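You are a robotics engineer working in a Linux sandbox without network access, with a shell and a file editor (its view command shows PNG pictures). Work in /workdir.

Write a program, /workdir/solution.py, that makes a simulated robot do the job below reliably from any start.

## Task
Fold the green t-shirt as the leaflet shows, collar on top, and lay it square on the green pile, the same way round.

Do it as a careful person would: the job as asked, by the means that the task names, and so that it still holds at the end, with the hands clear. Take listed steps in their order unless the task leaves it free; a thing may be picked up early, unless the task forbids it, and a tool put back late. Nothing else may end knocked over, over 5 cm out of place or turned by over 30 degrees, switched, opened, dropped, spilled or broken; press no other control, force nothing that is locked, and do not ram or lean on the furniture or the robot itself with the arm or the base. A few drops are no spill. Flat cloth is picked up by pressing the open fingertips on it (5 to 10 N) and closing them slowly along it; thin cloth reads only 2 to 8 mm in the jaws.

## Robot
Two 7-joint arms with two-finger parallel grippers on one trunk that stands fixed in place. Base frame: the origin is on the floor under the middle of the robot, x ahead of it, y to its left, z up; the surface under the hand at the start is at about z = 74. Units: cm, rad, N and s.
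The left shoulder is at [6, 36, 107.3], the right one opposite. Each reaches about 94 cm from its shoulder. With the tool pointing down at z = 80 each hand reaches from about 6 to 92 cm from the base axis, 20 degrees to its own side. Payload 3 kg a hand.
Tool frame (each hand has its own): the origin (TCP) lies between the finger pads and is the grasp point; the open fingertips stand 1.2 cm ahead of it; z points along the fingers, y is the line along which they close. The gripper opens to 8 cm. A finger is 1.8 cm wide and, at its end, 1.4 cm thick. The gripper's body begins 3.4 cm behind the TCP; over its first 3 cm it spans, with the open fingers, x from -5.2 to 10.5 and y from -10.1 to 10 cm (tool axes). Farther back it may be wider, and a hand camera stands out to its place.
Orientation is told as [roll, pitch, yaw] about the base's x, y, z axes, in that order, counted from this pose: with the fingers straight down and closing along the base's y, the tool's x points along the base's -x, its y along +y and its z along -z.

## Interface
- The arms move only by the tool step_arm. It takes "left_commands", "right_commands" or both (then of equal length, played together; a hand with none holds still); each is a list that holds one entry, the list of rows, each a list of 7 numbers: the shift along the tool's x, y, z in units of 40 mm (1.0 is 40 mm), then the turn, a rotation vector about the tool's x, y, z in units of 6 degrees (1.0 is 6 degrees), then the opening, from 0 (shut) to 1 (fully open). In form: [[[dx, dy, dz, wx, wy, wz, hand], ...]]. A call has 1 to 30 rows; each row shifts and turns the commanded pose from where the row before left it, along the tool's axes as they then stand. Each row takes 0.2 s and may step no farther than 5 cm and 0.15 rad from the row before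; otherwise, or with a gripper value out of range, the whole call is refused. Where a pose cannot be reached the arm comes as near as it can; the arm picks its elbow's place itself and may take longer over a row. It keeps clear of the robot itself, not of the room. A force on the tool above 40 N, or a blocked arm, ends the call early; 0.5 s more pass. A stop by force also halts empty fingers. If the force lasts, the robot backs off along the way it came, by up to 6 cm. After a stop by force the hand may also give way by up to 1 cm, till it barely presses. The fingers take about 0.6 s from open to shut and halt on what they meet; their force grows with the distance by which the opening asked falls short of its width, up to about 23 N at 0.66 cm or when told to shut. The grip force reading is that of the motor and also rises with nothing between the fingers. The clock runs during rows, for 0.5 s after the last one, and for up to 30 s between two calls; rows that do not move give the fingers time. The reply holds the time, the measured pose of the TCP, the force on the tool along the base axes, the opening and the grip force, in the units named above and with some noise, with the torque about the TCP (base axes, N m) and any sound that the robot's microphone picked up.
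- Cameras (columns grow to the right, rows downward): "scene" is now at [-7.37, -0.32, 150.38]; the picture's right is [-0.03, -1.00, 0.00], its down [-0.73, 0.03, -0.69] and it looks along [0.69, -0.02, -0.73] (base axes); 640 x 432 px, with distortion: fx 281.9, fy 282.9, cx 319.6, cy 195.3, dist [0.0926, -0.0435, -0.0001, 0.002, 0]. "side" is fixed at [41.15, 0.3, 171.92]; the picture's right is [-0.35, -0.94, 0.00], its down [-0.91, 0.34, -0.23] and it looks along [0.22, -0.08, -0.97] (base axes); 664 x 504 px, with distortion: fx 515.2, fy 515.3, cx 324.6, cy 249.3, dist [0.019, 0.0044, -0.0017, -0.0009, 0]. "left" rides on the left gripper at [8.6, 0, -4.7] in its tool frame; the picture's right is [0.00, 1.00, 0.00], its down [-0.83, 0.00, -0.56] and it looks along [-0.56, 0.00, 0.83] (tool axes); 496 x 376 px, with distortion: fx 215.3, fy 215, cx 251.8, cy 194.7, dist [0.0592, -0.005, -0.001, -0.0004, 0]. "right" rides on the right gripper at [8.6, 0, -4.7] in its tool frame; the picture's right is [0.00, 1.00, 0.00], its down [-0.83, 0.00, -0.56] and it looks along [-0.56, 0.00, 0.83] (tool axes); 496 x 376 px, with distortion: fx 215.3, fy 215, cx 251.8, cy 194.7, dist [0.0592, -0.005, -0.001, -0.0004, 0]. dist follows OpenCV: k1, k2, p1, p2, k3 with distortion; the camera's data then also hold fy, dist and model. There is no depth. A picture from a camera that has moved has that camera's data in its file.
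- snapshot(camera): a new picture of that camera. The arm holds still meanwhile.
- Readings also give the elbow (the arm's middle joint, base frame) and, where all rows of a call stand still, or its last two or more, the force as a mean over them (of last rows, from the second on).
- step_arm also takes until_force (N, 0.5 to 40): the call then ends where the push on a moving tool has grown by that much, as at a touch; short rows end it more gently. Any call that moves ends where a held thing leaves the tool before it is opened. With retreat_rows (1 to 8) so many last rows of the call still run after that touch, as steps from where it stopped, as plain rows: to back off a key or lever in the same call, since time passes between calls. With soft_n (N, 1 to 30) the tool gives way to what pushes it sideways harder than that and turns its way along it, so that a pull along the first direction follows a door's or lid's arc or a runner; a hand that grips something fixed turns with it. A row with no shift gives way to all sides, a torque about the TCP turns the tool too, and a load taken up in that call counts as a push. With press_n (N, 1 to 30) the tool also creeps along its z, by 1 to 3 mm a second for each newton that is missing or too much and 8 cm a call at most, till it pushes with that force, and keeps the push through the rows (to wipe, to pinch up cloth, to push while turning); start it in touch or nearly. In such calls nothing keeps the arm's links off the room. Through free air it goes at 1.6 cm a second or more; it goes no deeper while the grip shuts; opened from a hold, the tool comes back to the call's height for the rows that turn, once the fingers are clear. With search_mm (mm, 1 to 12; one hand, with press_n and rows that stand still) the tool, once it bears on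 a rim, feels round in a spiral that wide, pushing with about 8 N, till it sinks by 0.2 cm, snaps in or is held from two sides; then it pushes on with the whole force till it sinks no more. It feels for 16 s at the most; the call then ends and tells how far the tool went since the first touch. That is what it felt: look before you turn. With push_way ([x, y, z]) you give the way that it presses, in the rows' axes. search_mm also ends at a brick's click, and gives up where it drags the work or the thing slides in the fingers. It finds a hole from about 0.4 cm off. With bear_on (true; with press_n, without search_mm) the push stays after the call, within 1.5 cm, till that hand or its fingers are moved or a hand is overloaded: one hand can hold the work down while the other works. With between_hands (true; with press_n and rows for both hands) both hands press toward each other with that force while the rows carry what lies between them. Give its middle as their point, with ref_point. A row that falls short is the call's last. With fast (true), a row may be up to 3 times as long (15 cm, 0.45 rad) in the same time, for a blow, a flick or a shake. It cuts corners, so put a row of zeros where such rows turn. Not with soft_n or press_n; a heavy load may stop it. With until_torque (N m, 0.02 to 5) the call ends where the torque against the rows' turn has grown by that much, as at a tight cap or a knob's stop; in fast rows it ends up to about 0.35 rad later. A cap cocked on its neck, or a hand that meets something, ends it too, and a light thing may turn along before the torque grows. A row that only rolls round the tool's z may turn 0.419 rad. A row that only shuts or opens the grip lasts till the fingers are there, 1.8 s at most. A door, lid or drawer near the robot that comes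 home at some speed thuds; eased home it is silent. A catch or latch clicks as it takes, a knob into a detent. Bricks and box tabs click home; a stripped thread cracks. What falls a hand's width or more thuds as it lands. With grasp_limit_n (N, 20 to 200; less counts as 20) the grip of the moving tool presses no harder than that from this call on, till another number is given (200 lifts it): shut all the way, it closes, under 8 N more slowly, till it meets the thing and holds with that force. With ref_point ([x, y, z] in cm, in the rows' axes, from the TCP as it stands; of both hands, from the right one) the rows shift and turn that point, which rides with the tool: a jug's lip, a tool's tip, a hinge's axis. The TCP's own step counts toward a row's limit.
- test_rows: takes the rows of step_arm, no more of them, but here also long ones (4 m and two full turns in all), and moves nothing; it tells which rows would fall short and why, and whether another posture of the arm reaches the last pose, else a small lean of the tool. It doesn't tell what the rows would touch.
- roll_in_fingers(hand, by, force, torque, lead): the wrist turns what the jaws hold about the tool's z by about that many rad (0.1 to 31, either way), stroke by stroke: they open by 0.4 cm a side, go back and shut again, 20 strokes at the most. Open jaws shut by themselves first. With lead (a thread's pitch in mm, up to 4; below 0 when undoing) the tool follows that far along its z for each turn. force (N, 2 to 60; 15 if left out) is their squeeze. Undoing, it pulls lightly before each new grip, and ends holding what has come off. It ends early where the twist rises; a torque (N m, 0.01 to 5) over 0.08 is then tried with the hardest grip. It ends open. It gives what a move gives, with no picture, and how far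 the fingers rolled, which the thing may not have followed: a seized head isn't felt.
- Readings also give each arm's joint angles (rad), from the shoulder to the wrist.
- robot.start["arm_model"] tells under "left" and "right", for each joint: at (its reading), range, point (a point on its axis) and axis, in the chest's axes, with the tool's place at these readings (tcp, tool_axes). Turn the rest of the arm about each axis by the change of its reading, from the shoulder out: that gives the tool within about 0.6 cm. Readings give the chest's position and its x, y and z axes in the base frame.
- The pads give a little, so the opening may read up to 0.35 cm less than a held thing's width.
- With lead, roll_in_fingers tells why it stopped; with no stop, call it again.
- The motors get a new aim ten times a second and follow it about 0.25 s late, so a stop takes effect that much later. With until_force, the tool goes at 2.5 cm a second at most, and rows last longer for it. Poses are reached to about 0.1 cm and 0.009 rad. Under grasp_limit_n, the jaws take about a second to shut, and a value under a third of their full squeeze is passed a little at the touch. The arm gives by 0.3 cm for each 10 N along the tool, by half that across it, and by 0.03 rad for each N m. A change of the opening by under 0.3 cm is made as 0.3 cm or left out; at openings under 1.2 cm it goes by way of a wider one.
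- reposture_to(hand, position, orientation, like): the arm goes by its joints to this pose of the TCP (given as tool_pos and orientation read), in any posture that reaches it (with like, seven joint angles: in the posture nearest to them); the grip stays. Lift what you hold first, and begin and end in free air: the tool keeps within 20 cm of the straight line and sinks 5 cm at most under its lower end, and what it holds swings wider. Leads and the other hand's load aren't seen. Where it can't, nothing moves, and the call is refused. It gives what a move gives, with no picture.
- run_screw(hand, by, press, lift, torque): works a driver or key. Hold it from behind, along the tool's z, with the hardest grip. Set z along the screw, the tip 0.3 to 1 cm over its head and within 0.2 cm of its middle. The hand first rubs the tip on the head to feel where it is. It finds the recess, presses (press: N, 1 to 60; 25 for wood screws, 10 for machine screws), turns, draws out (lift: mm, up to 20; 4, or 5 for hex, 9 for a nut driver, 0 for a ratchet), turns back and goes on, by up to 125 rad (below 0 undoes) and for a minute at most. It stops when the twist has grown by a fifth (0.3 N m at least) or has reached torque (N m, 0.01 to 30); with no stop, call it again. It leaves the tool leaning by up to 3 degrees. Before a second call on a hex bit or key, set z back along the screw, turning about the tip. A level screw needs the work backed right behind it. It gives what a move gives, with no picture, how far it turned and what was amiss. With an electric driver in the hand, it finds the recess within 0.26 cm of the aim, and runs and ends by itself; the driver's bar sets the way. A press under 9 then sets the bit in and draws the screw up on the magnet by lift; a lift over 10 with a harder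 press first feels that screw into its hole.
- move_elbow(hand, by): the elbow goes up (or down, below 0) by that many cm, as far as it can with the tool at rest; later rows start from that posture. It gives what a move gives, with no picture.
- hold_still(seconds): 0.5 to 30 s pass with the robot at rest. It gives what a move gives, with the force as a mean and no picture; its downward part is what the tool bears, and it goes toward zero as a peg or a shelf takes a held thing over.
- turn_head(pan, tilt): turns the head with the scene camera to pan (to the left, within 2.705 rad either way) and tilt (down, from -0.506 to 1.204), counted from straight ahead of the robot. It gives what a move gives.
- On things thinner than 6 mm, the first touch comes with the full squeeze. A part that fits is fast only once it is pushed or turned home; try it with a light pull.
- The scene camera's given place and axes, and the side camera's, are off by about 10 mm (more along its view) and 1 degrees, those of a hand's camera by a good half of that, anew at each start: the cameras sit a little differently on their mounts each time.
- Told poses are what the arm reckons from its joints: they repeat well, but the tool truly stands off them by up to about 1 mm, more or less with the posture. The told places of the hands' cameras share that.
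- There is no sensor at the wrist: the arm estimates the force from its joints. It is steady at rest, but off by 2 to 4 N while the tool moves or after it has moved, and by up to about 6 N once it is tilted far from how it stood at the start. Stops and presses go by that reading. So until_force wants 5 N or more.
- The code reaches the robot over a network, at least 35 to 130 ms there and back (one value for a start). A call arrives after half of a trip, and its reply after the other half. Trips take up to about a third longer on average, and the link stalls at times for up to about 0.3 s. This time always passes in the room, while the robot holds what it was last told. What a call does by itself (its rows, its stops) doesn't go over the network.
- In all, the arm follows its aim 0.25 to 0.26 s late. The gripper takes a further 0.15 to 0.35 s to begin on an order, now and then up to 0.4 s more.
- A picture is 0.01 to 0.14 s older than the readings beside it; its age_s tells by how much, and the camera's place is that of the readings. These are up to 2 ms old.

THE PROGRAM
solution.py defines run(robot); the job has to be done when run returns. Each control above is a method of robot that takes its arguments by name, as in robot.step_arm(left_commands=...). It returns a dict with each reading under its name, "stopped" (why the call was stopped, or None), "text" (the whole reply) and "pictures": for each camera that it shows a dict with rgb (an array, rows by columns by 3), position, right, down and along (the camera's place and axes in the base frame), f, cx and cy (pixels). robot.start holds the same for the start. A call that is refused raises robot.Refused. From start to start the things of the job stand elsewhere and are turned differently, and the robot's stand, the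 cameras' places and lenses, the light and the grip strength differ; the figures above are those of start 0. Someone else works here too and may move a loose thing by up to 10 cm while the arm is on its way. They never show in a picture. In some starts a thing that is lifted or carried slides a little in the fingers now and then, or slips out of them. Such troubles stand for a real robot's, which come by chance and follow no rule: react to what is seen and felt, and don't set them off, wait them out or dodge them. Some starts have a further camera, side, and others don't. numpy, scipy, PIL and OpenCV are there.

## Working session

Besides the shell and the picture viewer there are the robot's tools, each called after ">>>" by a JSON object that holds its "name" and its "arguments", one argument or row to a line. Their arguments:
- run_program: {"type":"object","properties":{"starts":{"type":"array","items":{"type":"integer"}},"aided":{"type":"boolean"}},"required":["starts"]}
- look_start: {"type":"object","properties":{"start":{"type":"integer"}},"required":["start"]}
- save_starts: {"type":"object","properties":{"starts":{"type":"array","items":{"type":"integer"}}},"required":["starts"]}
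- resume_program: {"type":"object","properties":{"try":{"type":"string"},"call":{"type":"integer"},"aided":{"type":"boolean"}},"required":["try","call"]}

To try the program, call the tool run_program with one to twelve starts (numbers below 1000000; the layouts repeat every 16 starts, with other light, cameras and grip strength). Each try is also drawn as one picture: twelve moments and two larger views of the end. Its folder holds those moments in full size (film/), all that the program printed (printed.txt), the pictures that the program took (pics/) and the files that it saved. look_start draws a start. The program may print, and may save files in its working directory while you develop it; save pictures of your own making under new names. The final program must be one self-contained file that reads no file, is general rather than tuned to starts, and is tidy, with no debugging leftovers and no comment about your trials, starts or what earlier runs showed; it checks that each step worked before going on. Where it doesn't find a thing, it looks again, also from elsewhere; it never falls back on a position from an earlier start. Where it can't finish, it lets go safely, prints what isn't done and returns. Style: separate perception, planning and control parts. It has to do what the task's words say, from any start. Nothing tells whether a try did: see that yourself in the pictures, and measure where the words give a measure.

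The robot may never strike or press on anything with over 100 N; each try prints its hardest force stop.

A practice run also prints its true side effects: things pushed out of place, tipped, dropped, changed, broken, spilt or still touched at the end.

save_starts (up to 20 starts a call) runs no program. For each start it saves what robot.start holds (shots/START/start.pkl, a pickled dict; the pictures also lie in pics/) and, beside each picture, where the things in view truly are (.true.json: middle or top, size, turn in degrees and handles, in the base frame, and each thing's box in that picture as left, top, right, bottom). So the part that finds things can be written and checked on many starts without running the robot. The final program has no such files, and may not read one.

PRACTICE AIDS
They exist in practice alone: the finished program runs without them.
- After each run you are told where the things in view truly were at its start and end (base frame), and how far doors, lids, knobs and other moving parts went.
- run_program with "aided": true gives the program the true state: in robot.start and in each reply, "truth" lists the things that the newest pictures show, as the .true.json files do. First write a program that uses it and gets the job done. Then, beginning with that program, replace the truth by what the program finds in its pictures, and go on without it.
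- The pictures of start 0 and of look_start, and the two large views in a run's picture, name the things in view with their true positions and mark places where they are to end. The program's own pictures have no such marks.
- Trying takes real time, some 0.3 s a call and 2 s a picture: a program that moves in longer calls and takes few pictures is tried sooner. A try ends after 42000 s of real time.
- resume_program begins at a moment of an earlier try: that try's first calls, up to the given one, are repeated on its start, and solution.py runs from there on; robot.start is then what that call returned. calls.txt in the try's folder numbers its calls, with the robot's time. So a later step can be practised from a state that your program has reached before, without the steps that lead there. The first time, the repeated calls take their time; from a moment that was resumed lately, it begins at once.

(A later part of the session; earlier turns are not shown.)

View /tmp/a.png

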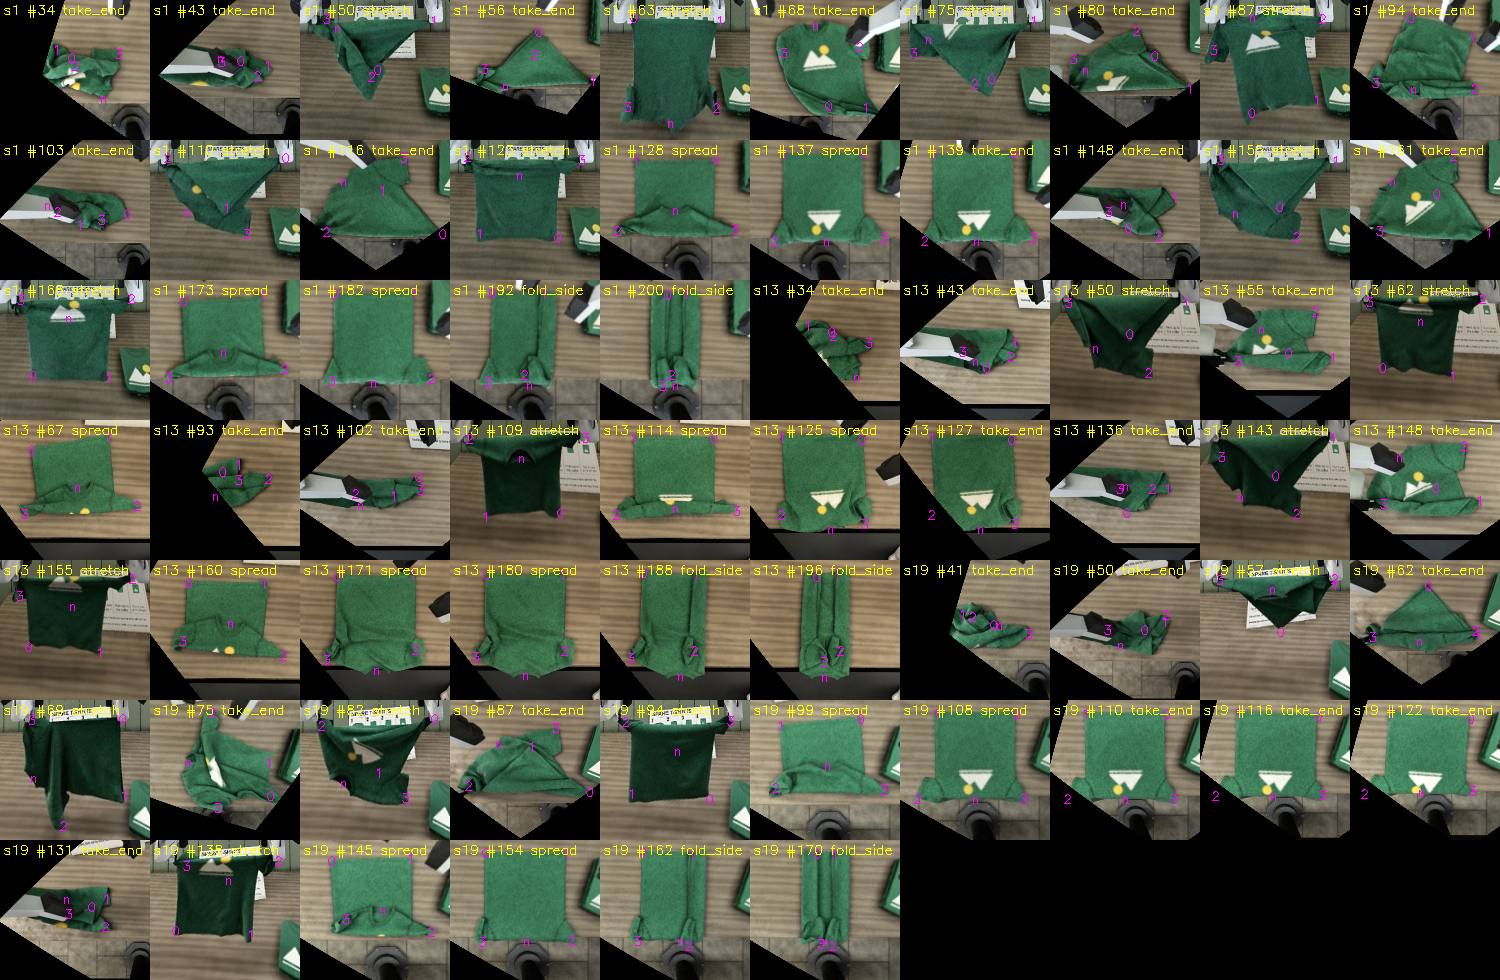

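```bash
cd /workdir; wc -l src/*.py; cat src/a_head.py; cat src/c_plan.py
```

```text
   94 src/a_head.py
  334 src/b_per.py
  290 src/c_plan.py
  118 src/d_ctl.py
  414 src/e_job.py
 1250 total
"""Spreads a crumpled t-shirt, folds it as the leaflet shows and lays it on its pile.

Lengths are in cm and angles in rad, in the robot's base frame.
"""
import itertools
import time

import cv2
import numpy as np
from scipy.optimize import least_squares
from scipy.spatial.transform import Rotation

HANDS = ('left', 'right')
SIGN = {'left': 1, 'right': -1}
TABLE = 74.0
PILE_TOP = TABLE + 4    # a first guess
SHIRT_LENGTH, SHIRT_WIDTH = 42.6, 32.0
SLEEVE = (34.0, 24.5)   # its tip's distance from the hem and from the middle line


class Trouble(Exception):
    """A step did not turn out as it should."""


# ---------------------------------------------------------------- geometry

def unit(v):
    v = np.asarray(v, float)
    return v / max(np.linalg.norm(v), 1e-9)


def heading(v):
    return float(np.arctan2(v[1], v[0]))


def along(angle):
    return np.array([np.cos(angle), np.sin(angle)])


def across(v):
    return np.array([-v[1], v[0]])


def wrap(angle):
    return (angle + np.pi) % (2 * np.pi) - np.pi


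def at(xy, z):
    return np.array([xy[0], xy[1], z], float)


def distance(a, b):
    return np.linalg.norm(np.asarray(a, float) - b, axis=-1)


def other(hand):
    return 'right' if hand == 'left' else 'left'


def spin(vector):
    return cv2.Rodrigues(np.array(vector, float))[0]


class Frame:
    """Axes in the table's plane: u runs along `axis`, v to the left of it."""

    def __init__(self, origin, axis):
        self.origin, self.axis = np.array(origin, float), unit(axis)

    def local(self, points):
        return (np.asarray(points) - self.origin) @ np.array([self.axis, across(self.axis)]).T

    def world(self, u, v):
        return self.origin + u * self.axis + v * across(self.axis)

    def carried(self, point, before):
        """Where a point has gone that moved along with these axes from where they were before."""
        return self.world(*before.local(point))


class Pile(Frame):
    """The top shirt of the pile; its axis points to the collar."""

    def __init__(self, origin, axis, length, width):
        super().__init__(origin, axis)
        self.length, self.width = length, width

    def corners(self):
        return np.array([self.world(u * self.length / 2, v * self.width / 2) for u in (-1, 1) for v in (-1, 1)])

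    def moved_to(self, origin, axis=None):
        return Pile(origin, self.axis if axis is None else axis, self.length, self.width)


# ---------------------------------------------------------------- planning

SHOULDER = {'left': np.array([6.0, 36.0, 107.3]), 'right': np.array([6.0, -36.0, 107.3])}
YAW_RANGE = {'left': (-3.4, 1.8), 'right': (-1.8, 3.4)}   # counted from the bearing of the tool
EASY_SPAN = (24.0, 68.5)                                  # shoulder to wrist
DOWN = np.diag([-1.0, 1.0, -1.0])
FINGERTIP = 1.2
PINCH_HEIGHT = TABLE + 1.25
FOLD_LOSS = 0.7                                           # what the bend of a fold takes from its width
PUSH_CONE = 0.28                                          # the pile follows a push this far off square
SPLAY = 0.24                                              # lets the hands work side by side
LEAFLET_GAP = 7.6                                         # a pinch keeps this far from the leaflet's foot
LAY_PATH = ((14.0, 27.0), (14.0, 21.0), (7.2, 18.5), (-3.4, 9.0), (-8.9, 3.0))   # (u, height) over the pile


class Pose:
    """Where a hand is to go. At yaw 0 its camera is on the robot's side; `lean` tilts the fingers
    that way by its length; `opening` is in cm. A yaw or opening of None stays as it is."""

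    def __init__(self, p, yaw=None, lean=(0.0, 0.0), opening=None):
        self.p, self.yaw, self.lean, self.opening = np.array(p, float), yaw, np.array(lean, float), opening

    def shifted(self, by):
        return Pose(self.p + by, self.yaw, self.lean, self.opening)


def bearing(hand, p):
    return heading(np.asarray(p)[:2] - SHOULDER[hand][:2])


def tool_axes(yaw, lean):
    return spin([lean[1], -lean[0], 0]) @ spin([0, 0, yaw]) @ DOWN


def wrist_span(hand, p, lean):
    """The distance from shoulder to wrist; takes arrays of places and leans."""
    def normed(v):
        return v / np.linalg.norm(v, axis=-1, keepdims=True)

    tilt = np.linalg.norm(lean, axis=-1, keepdims=True)
    z = np.concatenate([lean * np.sinc(tilt / np.pi), -np.cos(tilt)], -1)
    flange = p - 21.0 * z - SHOULDER[hand]
    out = normed(flange * [1, 1, 0])
    return np.linalg.norm(flange - 8.8 * normed(out - (out * z).sum(-1, keepdims=True) * z), axis=-1)


def strain(hand, p, lean):
    """How far a pose lies outside of the arm's easy reach."""
    span = wrist_span(hand, p, np.asarray(lean, float))
    return np.maximum(0, np.maximum(EASY_SPAN[0] - span, span - EASY_SPAN[1]))


def leaning(hand, p, way, low, high, base=(0.0, 0.0)):
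    """The least lean along `way`, within limits and on top of `base`, that brings p into easy reach."""
    amounts = np.r_[0, np.arange(low, high + 0.01, 0.02)]
    leans = base + amounts[:, None] * way
    return leans[np.argmin(strain(hand, np.asarray(p, float), leans) + 0.1 * np.abs(amounts))]


def aloft(hand, p, yaw=None, opening=None):
    """A pose in the air; the nearer the table, the less it may lean."""
    most = np.clip(0.3 + 0.05 * (p[2] - TABLE - 3), 0.3, 0.9)
    return Pose(p, yaw, leaning(hand, p, along(bearing(hand, p)), -most, most), opening)


def pinching(hand, xy, yaw, opening, z=PINCH_HEIGHT):
    """A pose on the cloth; it leans only so that both fingertips stay level."""
    return Pose(at(xy, z), yaw, leaning(hand, at(xy, z), along(yaw), -0.4, 0.3), opening)


def lifted_off(hand, pose):
    """The way up from the cloth; close to the shoulder it slants outward."""
    high = pose.shifted([0, 0, 9])
    outward = min(8, 1.5 * beyond(EASY_SPAN[0], wrist_span(hand, high.p, high.lean)))
    return [pose.shifted([0, 0, 3]), high.shifted([outward, 0, 0])]


def sideways(hand, forward=0.0):
    """The yaw that closes the fingers along `forward` and has the camera on the hand's own side."""
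    return forward - SIGN[hand] * np.pi / 2


def parked(hand):
    return Pose([42, 54 * SIGN[hand], 108], 0.25 * SIGN[hand], opening=8)


def viewpoint(hand, target, height):
    """A pose from which the hand's camera looks down on a place from about that height."""
    yaw = bearing(hand, target)
    p, lean = at(target - 3 * along(yaw), TABLE + height - 7), -0.3 * along(yaw)
    while wrist_span(hand, p, lean) > EASY_SPAN[1]:
        p, lean = p - at(along(yaw), 0), 0.93 * lean
    while wrist_span(hand, p, lean) < EASY_SPAN[0] + 6:
        p = p + at(along(yaw), 0)
    return Pose(p, yaw, lean, 8)


def calibration_poses(hand, target, count=4):
    """Poses that show the target from well-spread sides and in well-spread parts of the picture."""
    camera, sight = np.array([8.6, 0, -4.7]), np.array([[0, 1, 0], [-0.83, 0, -0.56], [-0.56, 0, 0.83]]).T
    poses, traits = [], []
    for dx, dy, tilt in itertools.product(range(-36, 25, 10), range(-35, 36, 10), (-0.25, 0.25)):
        p = at(target[:2] + [dx, dy], TABLE + 32)
        if p[0] < 28 or distance(p[:2], SHOULDER[hand][:2]) < 36 or distance(p, parked(other(hand)).p) < 30:
            continue
        for yaw in bearing(hand, p) + np.linspace(*(0.75 * np.array(YAW_RANGE[hand])), 8):
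            lean = tilt * along(yaw)
            axes = tool_axes(yaw, lean)
            x, y, depth = (target - p - axes @ camera) @ axes @ sight
            if 25 < depth < 46 and abs(x) < 0.5 * depth and -0.35 < y / depth < 0.08 and not strain(hand, p, lean):
                poses.append(Pose(p, yaw, lean, 8))
                traits.append([*along(yaw), 1.5 * x / depth, 2 * y / depth])
    if len(poses) < count:
        raise Trouble('the pile is out of reach')
    traits = np.array(traits)
    chosen = [int(np.argmax(distance(traits, traits.mean(0))))]
    while len(chosen) < count:
        chosen.append(int(np.argmax(distance(traits[:, None], traits[chosen]).min(1))))
    return sorted((poses[k] for k in chosen), key=lambda pose: -SIGN[hand] * pose.yaw)


def side_by_side(hand, frame, u, v, z, freedom, splay=SPLAY, opening=None):
    """One hand's pose when both work close together, their fingers closing along the frame's axis."""
    p = at(frame.world(u, v), z)
    lean = leaning(hand, p, frame.axis, *freedom, -SIGN[hand] * splay * across(frame.axis))
    return Pose(p, sideways(hand, heading(frame.axis)), lean, opening)


def arc(start, end, bulge, last_height):
    """The points that an edge passes when it is turned over from one place on the table to another."""
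    t = np.linspace(0, np.pi, 9)[1:, None]
    heights = PINCH_HEIGHT + bulge * distance(start, end) / 2 * np.sin(t) + (last_height - PINCH_HEIGHT) * t / np.pi
    return np.hstack([start + (end - start) * (1 - np.cos(t)) / 2, heights])


def top_lay(hand, room, hem, y, drop):
    """The way that lays the hanging shirt down toward the robot, its lower end near `hem` and all of it on the table."""
    first = hem[0] + 2
    last = max(first - drop - 6, room.near_edge + 5, 31)
    stops = (first, drop + 4), (first - 14, drop - 10), (last, max(3, drop + 1 - first + last))
    return [aloft(hand, np.array([x, y, TABLE + z])) for x, z in stops]


def hem_lay(hand, start, hem, half):
    """The ways that hang the shirt from its hem and lay it down again, the hem going to just short of `hem`.
    The hands are already on their way forward when the collar end touches down."""
    def stop(back, height):
        p = at(hem + [-back, SIGN[hand] * half], TABLE + height)
        return aloft(hand, p, sideways(hand)) if height > 10 else pinching(hand, p, sideways(hand), None, p[2])

    back = min(48, hem[0] - 14)
    up = [aloft(hand, at(start + [-4, 0], TABLE + 7)), stop(22, 28), stop(back - 6, 48), stop(back, 47)]
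    return up, [stop(back - 7, 40), stop(30.5, 29.5), stop(10, 8), stop(1.8, 2.2)]


def side_fold(hand, start, end, forward, at_hem, last_height):
    """Poses above, on and with one end of a side. The hand at the sleeve leans out of the other arm's way."""
    if at_hem:
        grip = pinching(hand, start, forward, 3.0)
        return [grip.shifted([0, 0, 10]), grip] + [aloft(hand, p) for p in arc(start, end, 0.8, last_height)]
    grip = pinching(hand, start, forward - SIGN[hand] * np.pi, 3.0)
    way = [Pose(p, grip.yaw, along(bearing(hand, p)) * min(0.35, 0.06 * (p[2] - TABLE - 2)), opening)
           for p, opening in [(grip.p + [0, 0, 8], 3.0)] + [(p, None) for p in arc(start, end, 0.8, last_height)]]
    return [way[0], grip] + way[1:]


def hem_fold(hand, start, end, forward):
    """Poses above, on and with one corner of the hem."""
    frame = Frame((0, 0), along(forward))
    grip = side_by_side(hand, frame, *frame.local(start), PINCH_HEIGHT + 0.1, (0, 0), 0.1, 3.4)
    return [grip.shifted([0, 0, 10]), grip] + [side_by_side(hand, frame, *frame.local(p[:2]), p[2], (-0.25, 0.2), 0.1)
                                               for p in arc(start, end, 0.85, TABLE + 4)]


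def packet_pick(hand, packet, half):
    """Poses above, on and with one corner of the packet's fold, until the packet hangs from it."""
    frame, v = Frame(packet.origin, -packet.axis), SIGN[hand] * half
    splay, back = np.clip(0.06 + 0.012 * (frame.origin[0] - 42), 0.06, SPLAY), min(12, frame.origin[0] - 36)
    grip = side_by_side(hand, frame, -packet.foot(-v) - 0.7, v, TABLE + 1.85, (0, 0), splay, 4.6)
    return [grip.shifted([0, 3 * SIGN[hand], 10]), grip] + [side_by_side(hand, frame, u, v, TABLE + z, (-0.2, 0.6), splay)
                                                            for u, z in ((-1 - back / 4, 9), (-back, 24), (-back, 32))]


def packet_lay(hand, pile, top, half):
    """The way that lays the hanging packet on the pile, collar end first, and the way off it."""
    lay = [side_by_side(hand, pile, u, SIGN[hand] * half, top + z, (0, min(0.85, 0.2 + 0.04 * z))) for u, z in LAY_PATH]
    return lay, [lay[-1].shifted(at(-1.5 * pile.axis, 3.5)),
                 lay[-1].shifted(at(4 * pile.axis + 4 * SIGN[hand] * across(pile.axis), 12))]


def pushing(hand, face, way, loaded):
    """Poses in which the open fingers touch the middle of a side of the pile, to push it along `way`, best first.
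    They lean to keep the gripper clear of a shirt that lies on top."""
    middle = bearing(hand, face) + np.mean(YAW_RANGE[hand])
    poses = [Pose(at(face - 0.9 * (1 + lean) * way, TABLE + height), middle + wrap(heading(front) - middle), lean * way, 8)
             for front, lean, height in (((way, 0.2, 2.1), (-way, 0.5, 1.7)) if loaded else ((way, 0, 2), (-way, 0, 2)))]
    return sorted(poses, key=lambda pose: abs(pose.yaw - middle) - loaded * (along(pose.yaw) @ way))


def pushes(pile, goal):
    """Straight pushes that take the pile toward a goal, best first: (the side's middle, its inward normal, the shift)."""
    u, v = pile.local(goal)
    ends, sides = (pile.axis, u, v, pile.length), (across(pile.axis), v, u, pile.width)
    if abs(u) < PUSH_CONE * abs(v) + 1.5:
        order = [sides]
    elif abs(v) < PUSH_CONE * abs(u) + 1.5:
        order = [ends]
    else:
        order = [ends, sides] if u > 0 else [sides, ends]
    for axis, ahead, _, size in order:
        way = axis * np.sign(ahead)
        aside = np.clip((goal - pile.origin) @ across(way), -PUSH_CONE * abs(ahead), PUSH_CONE * abs(ahead))
        yield pile.origin - way * (size / 2 + 0.4), way, way * abs(ahead) + aside * across(way)


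class Room:
    """The free part of the table."""

    def __init__(self, near_edge, right_edge, leaflet, half_width):
        self.near_edge, self.right_edge = near_edge, right_edge
        self.leaflet, self.half_width = leaflet, half_width

    def far_limit(self, low, high):
        """x of the leaflet's foot between two values of y; takes arrays."""
        foot = np.array([self.leaflet.world(0, v) for v in np.linspace(-1, 1, 22) * self.half_width])
        within = (foot[:, 1] > np.asarray(low)[..., None]) & (foot[:, 1] < np.asarray(high)[..., None])
        return np.where(within, foot[:, 0], 120).min(-1)

    def kept_clear(self, spot):
        """The place nearest to `spot` that can be pinched without touching the leaflet."""
        return np.array([min(spot[0], self.far_limit(spot[1] - 5, spot[1] + 5) - LEAFLET_GAP), spot[1]])


def beyond(value, limit):
    return np.maximum(value - limit, 0)


def hem_cost(room, hems):
    """How badly it suits to spread the shirt, collar toward the robot, with the middle of its hem at these places."""
    x, y = hems.T
    cost = 5 * beyond(x + LEAFLET_GAP, room.far_limit(y - 19, y + 19)) + 0.3 * beyond(x + 10, room.far_limit(y - 19, y + 19))
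    cost += 4 * beyond(room.near_edge + SLEEVE[0] + 2.5, x) + 0.4 * beyond(room.near_edge + SHIRT_LENGTH + 1, x)
    for hand in HANDS:
        def radius(back, aside):
            return distance(hems + [-back, SIGN[hand] * aside], SHOULDER[hand][:2])
        cost += 3 * beyond(28, radius(40, 7)) + 0.2 * beyond(34, radius(40, 7))
        cost += 3 * beyond(radius(SLEEVE[0], -SLEEVE[1]), 78) + 3 * beyond(radius(1, 3), 79.5)
    return cost + 0.3 * beyond(x, 72) + 0.03 * np.abs(y)


def pile_cost(room, pile, top, places):
    """How badly it suits to lay the shirt on the pile at these places."""
    cost = np.zeros(len(places))
    for hand in HANDS:
        side = SIGN[hand] * across(pile.axis)
        (first, height), last = LAY_PATH[0], LAY_PATH[-1][0]
        p = np.insert(places + first * pile.axis + 7 * side, 2, top + height, axis=1)
        cost += 4 * beyond(wrist_span(hand, p, 0.75 * pile.axis - SPLAY * side), EASY_SPAN[1])
        cost += 3 * beyond(28, distance(places + last * pile.axis + 7 * side, SHOULDER[hand][:2]))
    for corner in pile.corners() - pile.origin:
        x, y = (places + corner).T
        cost += 2 * beyond(room.near_edge - 2, x) + 2 * beyond(room.right_edge - 1, y)
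        cost += 2 * beyond(x + 6, room.far_limit(y - 4, y + 4))
    return cost


def overlap(pile, places, hems):
    """How far the pile at each place would reach into the room needed by the shirt at each hem."""
    corners = pile.corners() - pile.origin
    rim = np.concatenate([np.linspace(corners[a], corners[b], 5) for a, b in ((0, 1), (1, 3), (3, 2))])
    depth = np.zeros((len(places), len(hems)))
    for point in rim:
        x, y = np.moveaxis((places + point)[:, None] - hems, -1, 0)
        sleeve = np.minimum(y + SLEEVE[1] + 3, 9.5 - np.abs(x + SLEEVE[0]))
        depth = np.maximum(depth, np.maximum(y + SHIRT_WIDTH / 2 + 4.5, sleeve))
    return depth


def lay_out(room, pile, top):
    """Where to spread the shirt and where the pile has to be to take it, moving the pile as little as can be."""
    hems = np.array(list(itertools.product(np.arange(54.0, 78), np.arange(-4.0, 15, 2))))
    shifts = np.array(list(itertools.product(np.arange(-14.0, 19, 2), np.arange(-32.0, 27, 2))))
    places = pile.origin + shifts @ np.array([pile.axis, across(pile.axis)])
    short, long = np.sort(np.abs(shifts), axis=1).T
    effort = 4.0 * (long > 0) + 3.0 * (short > PUSH_CONE * long) + 0.15 * distance(shifts, 0)
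    cost = hem_cost(room, hems) + (pile_cost(room, pile, top, places) + effort)[:, None] + 4 * overlap(pile, places, hems)
    place, hem = np.unravel_index(np.argmin(cost), cost.shape)
    return hems[hem], places[place]
```

```bash
cd /workdir; cat src/d_ctl.py; cat dev/mk.sh dev/v1.py dev/zdev.py
```

```text
# ---------------------------------------------------------------- control

class Arms:
    """Turns poses into rows for the robot. A hand's state is (x, y, z, yaw, lean x, lean y, opening)."""

    def __init__(self, robot):
        self.robot, self.reading, self.state = robot, robot.start, {}
        for hand in HANDS:
            self._resume(hand, 0.0 if self.reading[hand + '_grip_force'] > 5 else self.width(hand))

    def position(self, hand):
        return np.array(self.reading[hand + '_tool_pos'], float)

    def width(self, hand):
        return float(self.reading[hand + '_gripper_width'])

    def holds(self, hand):
        return self.state[hand][6] == 0 and self.width(hand) > 0.07

    def pose(self, hand):
        state = self.state[hand]
        return Pose(state[:3], state[3], state[4:6])

    def _resume(self, hand, opening):
        """Takes the measured pose as the one to go on from."""
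        axes = Rotation.from_euler('xyz', self.reading[hand + '_orientation']).as_matrix() @ DOWN
        lean = unit(axes[:2, 2]) * np.arccos(np.clip(-axes[2, 2], -1, 1))
        yaw = heading((tool_axes(0, lean) @ DOWN).T @ axes @ DOWN[:, 0])
        middle = bearing(hand, self.position(hand)) + np.mean(YAW_RANGE[hand])
        self.state[hand] = np.r_[self.position(hand), middle + wrap(yaw - middle), lean, opening]

    def _knots(self, hand, poses):
        knots = [self.state[hand]]
        for pose in poses:
            yaw, opening = knots[-1][[3, 6]]
            knots.append(np.r_[pose.p, yaw if pose.yaw is None else pose.yaw, pose.lean,
                               opening if pose.opening is None else pose.opening])
        return np.array(knots)

    def _timed(self, ways, speed):
        """The hands' states row by row; the hands pass their n-th poses together."""
        knots = {hand: self._knots(hand, poses) for hand, poses in ways.items()}
        steps = np.array([np.diff(k, axis=0) for k in knots.values()])
        turns = np.abs(steps[..., 3]) + np.linalg.norm(steps[..., 4:6], axis=-1)
        spans = np.maximum(np.linalg.norm(steps[..., :3], axis=-1) / (0.2 * speed), turns / (0.36 if speed > 24 else 0.14))
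        marks = np.r_[0, np.cumsum(np.maximum(spans.max(0), 1e-3))]
        pace = np.ones(int(np.ceil(marks[-1])))
        if speed > 6:
            pace = np.r_[0.5, pace[1:], 0.5]
        ticks = np.cumsum(pace) / pace.sum() * marks[-1]
        return {hand: np.stack([np.interp(ticks, marks, part) for part in k.T], 1) for hand, k in knots.items()}

    def _rows(self, hand, states):
        rows = []
        for last, state in zip([self.state[hand], *states], states):
            before, after = tool_axes(last[3], last[4:6]), tool_axes(state[3], state[4:6])
            turn = Rotation.from_matrix(before.T @ after).as_rotvec() / np.radians(6)
            rows.append(np.r_[before.T @ (state[:3] - last[:3]) / 4, turn, np.clip(state[6] / 8, 0, 1)].tolist())
        return rows

    def _play(self, states, **options):
        """Runs the rows and returns why they were cut short, if they were."""
        for i in range(0, len(next(iter(states.values()))), 30):
            part = {hand: s[i:i + 30] for hand, s in states.items()}
            self.reading = self.robot.step_arm(**{hand + '_commands': [self._rows(hand, s)] for hand, s in part.items()},
                                               **options)
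            stopped = self.reading['stopped'] or ('out of reach' if 'out of reach' in self.reading['text'] else None)
            for hand, s in part.items():
                self.state[hand] = s[-1].copy()
                if stopped or distance(s[-1][:3], self.position(hand)) > 1.0:
                    self._resume(hand, s[-1][6])
            if stopped:
                return stopped
        return None

    def attempt(self, ways, speed=45.0, **options):
        """Leads each hand through its poses; returns why the move was cut short, if it was."""
        if speed > 24:
            options['fast'] = True
        return self._play(self._timed(ways, speed), **options)

    def move(self, ways, speed=45.0):
        """As attempt, but a blocked arm gets a slower second go, and any other stop is trouble."""
        stopped = self.attempt(ways, speed)
        if stopped and 'blocked' in stopped:
            reached = np.argmin(np.sum([[distance(pose.p, self.position(hand)) for pose in poses]
                                        for hand, poses in ways.items()], axis=0))
            stopped = self.attempt({hand: poses[reached:] for hand, poses in ways.items()}, min(speed, 10))
        if stopped:
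            raise Trouble(f'a move was cut short ({stopped})')

    def can_follow(self, ways):
        """Whether the arms could pass through these poses from where they are; moves nothing."""
        rows = {}
        for hand, poses in ways.items():
            knots = self._knots(hand, poses)
            rows[hand + '_commands'] = [self._rows(hand, np.vstack([(knots[0] + knots[1]) / 2, knots[1:]]))]
        return 'fall short' not in self.robot.test_rows(**rows)['text']

    def grip(self, hands, opening):
        self._play({hand: np.array([np.r_[self.state[hand][:6], opening]]) for hand in hands})

    def twisted(self, hand):
        """Whether the arm has drifted far from its plain elbow-up posture."""
        joints = self.reading[hand + '_joint angles']
        out = along(bearing(hand, self.position(hand)))
        swing = (np.array(self.reading[hand + '_elbow'][:2]) - SHOULDER[hand][:2]) @ across(out)
        return abs(joints[4]) > 1.2 or joints[5] < 0.2 or abs(joints[2]) > 0.85 or abs(swing) > 12

    def reposture(self, hand, pose):
        """Goes to a pose by the joints, ending in the plain posture."""
        out, wrist = -SIGN[hand] * bearing(hand, pose.p), -SIGN[hand] * (bearing(hand, pose.p) - pose.yaw)
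        orientation = Rotation.from_matrix(tool_axes(pose.yaw, pose.lean) @ DOWN).as_euler('xyz')
        self.reading = self.robot.reposture_to(hand=hand, position=pose.p.tolist(), orientation=orientation.tolist(),
                                               like=[out, -0.3, 0.0, 2.4, 0.0, 1.1, wrist])
        self._resume(hand, self.state[hand][6])


#!/bin/sh
cd /workdir/src
if [ -z "$1" ]; then cat a_head.py b_per.py c_plan.py d_ctl.py e_job.py > ../solution.py
else cat a_head.py b_per.py c_plan.py d_ctl.py e_job.py ../dev/zdev.py ../dev/$1.py > ../solution.py; fi
python3 -c "compile(open('/workdir/solution.py').read(),'s','exec')"
def dev(S):
    job=Job(S)
    if job.persist(job.survey,2,'survey'):
        job.persist(job.fold_and_stack,2,'fold')
        job.persist(job.put_pile_back,1,'back')
        job.look('right',job.pile.origin,42)


# ======================= dev only
import pickle, traceback, inspect, time
START=None
class Stop(BaseException): pass
class Spy:
    def __init__(s, robot):
        s._r=robot; s.start=robot.start; s.Refused=robot.Refused; s.t0=time.time(); s.n=0; s.f=open('log.txt','w'); s.truth=robot.start.get('truth'); s.pics=[]; s.job=None; s._last=robot.start; s._tee=None; s.data={}
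    def say(s,*a): print(*a,file=s.f); s.f.flush()
    def tag(s):
        f=inspect.currentframe(); names=[]
        while f:
            if isinstance(f.f_locals.get('self'),Job) and f.f_code.co_name not in('persist','fold_and_stack','view','look','carry','see_cloth'): names.append(f.f_code.co_name)
            f=f.f_back
        return '/'.join(names[::-1][:4])
    def dump(s): pickle.dump(s.pics,open('pics.pkl','wb')); pickle.dump(s.data,open('data.pkl','wb'))
    def __getattr__(s,name):
        if name.startswith('_'): raise AttributeError(name)
        fn=getattr(s._r,name)
        def call(**kw):
            try: r=fn(**kw)
            except s.Refused as e:
                s.n+=1; s.say(f'#{s.n} REFUSED {name} [{s.tag()}] {str(e)[:200]}'); raise
            s.n+=1
            if r.get('truth'): s.truth=r['truth']
            for t in s.truth or []:
                if t['name']=='green t-shirt': s._tee=t
            if name=='snapshot':
                c=kw['camera']; p=dict(r['pictures'][c]); s.say(f'#{s.n} snap {c} [{s.tag()}] pic{len(s.pics)}')
                p['png']=cv2.imencode('.jpg',np.ascontiguousarray(p.pop('rgb')[...,::-1]),[1,97])[1]
                p.update(cam=c,tag=s.tag(),tee=s._tee,n=s.n,truth=s.truth,mount=s.job.mounts.get(c) if s.job else None,reading={k:v for k,v in s._last.items() if k not in('pictures','text','truth','arm_model')}); s.pics.append(p); s.dump()
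            elif name=='test_rows': s.say(f'#{s.n} test [{s.tag()}]',r['text'][:150])
            elif 'left_tool_pos' in r:
                s._last=r
                hs=[h for h in('left','right') if h+'_commands' in kw or kw.get('hand')==h]
                s.say(f"#{s.n} {time.time()-s.t0:.0f}s clk{r['clock']} [{s.tag()}] {name if name!='step_arm' else ''} "+' '.join(f"{h[0].upper()}{np.round(r[h+'_tool_pos'],1).tolist()} F{r[h+'_contact_force']} w{r[h+'_gripper_width']} q{np.round(r[h+'_joint angles'],1).tolist()}".replace(', ',',') for h in hs)+(f" STOP {r['stopped'][:110]}" if r['stopped'] else ''))
                extra=[l for l in r['text'].split('\n') if ':' not in l[:32] or 'sound' in l or 'short' in l or 'reach' in l]
                extra=[l[:200] for l in extra if 'joints allow' not in l and not l.startswith('stopped')]
                if extra: s.say('      TEXT',extra)
            return r
        return call
def _brief(x):
    if isinstance(x,Shape): return f"Shape o{x.origin.round(1)} a{np.degrees(heading(-x.axis)):.1f} w{x.width:.1f} l{x.length:.1f} sc{x.scatter:.2f} sk{x.skew:.2f} out{[np.round(x.outermost(k,min(22,x.length/2)),1).tolist() for k in(1,-1)]}"
    if isinstance(x,Hanging): return f'hanging_outline({x.square},{x.drop:.0f},{x.wrong_hand[0]})'
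    if isinstance(x,Pile): return f"Pile {x.origin.round(1)} a{np.degrees(heading(x.axis)):.1f} {x.length:.1f}x{x.width:.1f}"
    if isinstance(x,tuple): return str([_brief(y) for y in x])
    if isinstance(x,np.ndarray): return str(x.round(1).tolist()) if x.size<9 else 'arr'
    return str(round(x,2) if isinstance(x,float) else x)[:150]
def _watch(S,owner,name):
    fn=owner[name] if isinstance(owner,dict) else getattr(owner,name)
    def w(*a,**k):
        r=fn(*a,**k); S.say('   >>',name,_brief(r)); return r
    w.__name__=name
    if isinstance(owner,dict): owner[name]=w
    else: setattr(owner,name,w)
_run=run; _Job_init=Job.__init__; _Tr_init=Trouble.__init__
def run(robot):
    S=Spy(robot)
    def init(self,r): _Job_init(self,r); S.job=self
    Job.__init__=init
    troubles=[]
    def tinit(self,m): _Tr_init(self,m); S.say('   !! TROUBLE',m); troubles.append(m)
    Trouble.__init__=tinit
    for n in('measure_pile','follow_pile','lay_out','find_table_edges'): _watch(S,globals(),n)
    _watch(S,Job,'stretch')
    for n in('shape','tip','middle'): _watch(S,Cloth,n)
    for n in('is_smooth',): _watch(S,Job,n)
    globals()['print']=lambda *a,**k:(S.f.write(' '.join(map(str,a))+'\n'),S.f.flush())
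    try: dev(S)
    except Stop: S.say('DEV STOP')
    except Exception: S.say('EXC',traceback.format_exc())
    j=S.job
    if j is not None: S.data.update({k:(v if k not in('pile','room') or v is None else {a:(vars(b) if isinstance(b,Frame) else b) for a,b in vars(v).items()}) for k,v in vars(j).items() if k not in('robot','arms','first_sight')})
    S.dump()
```

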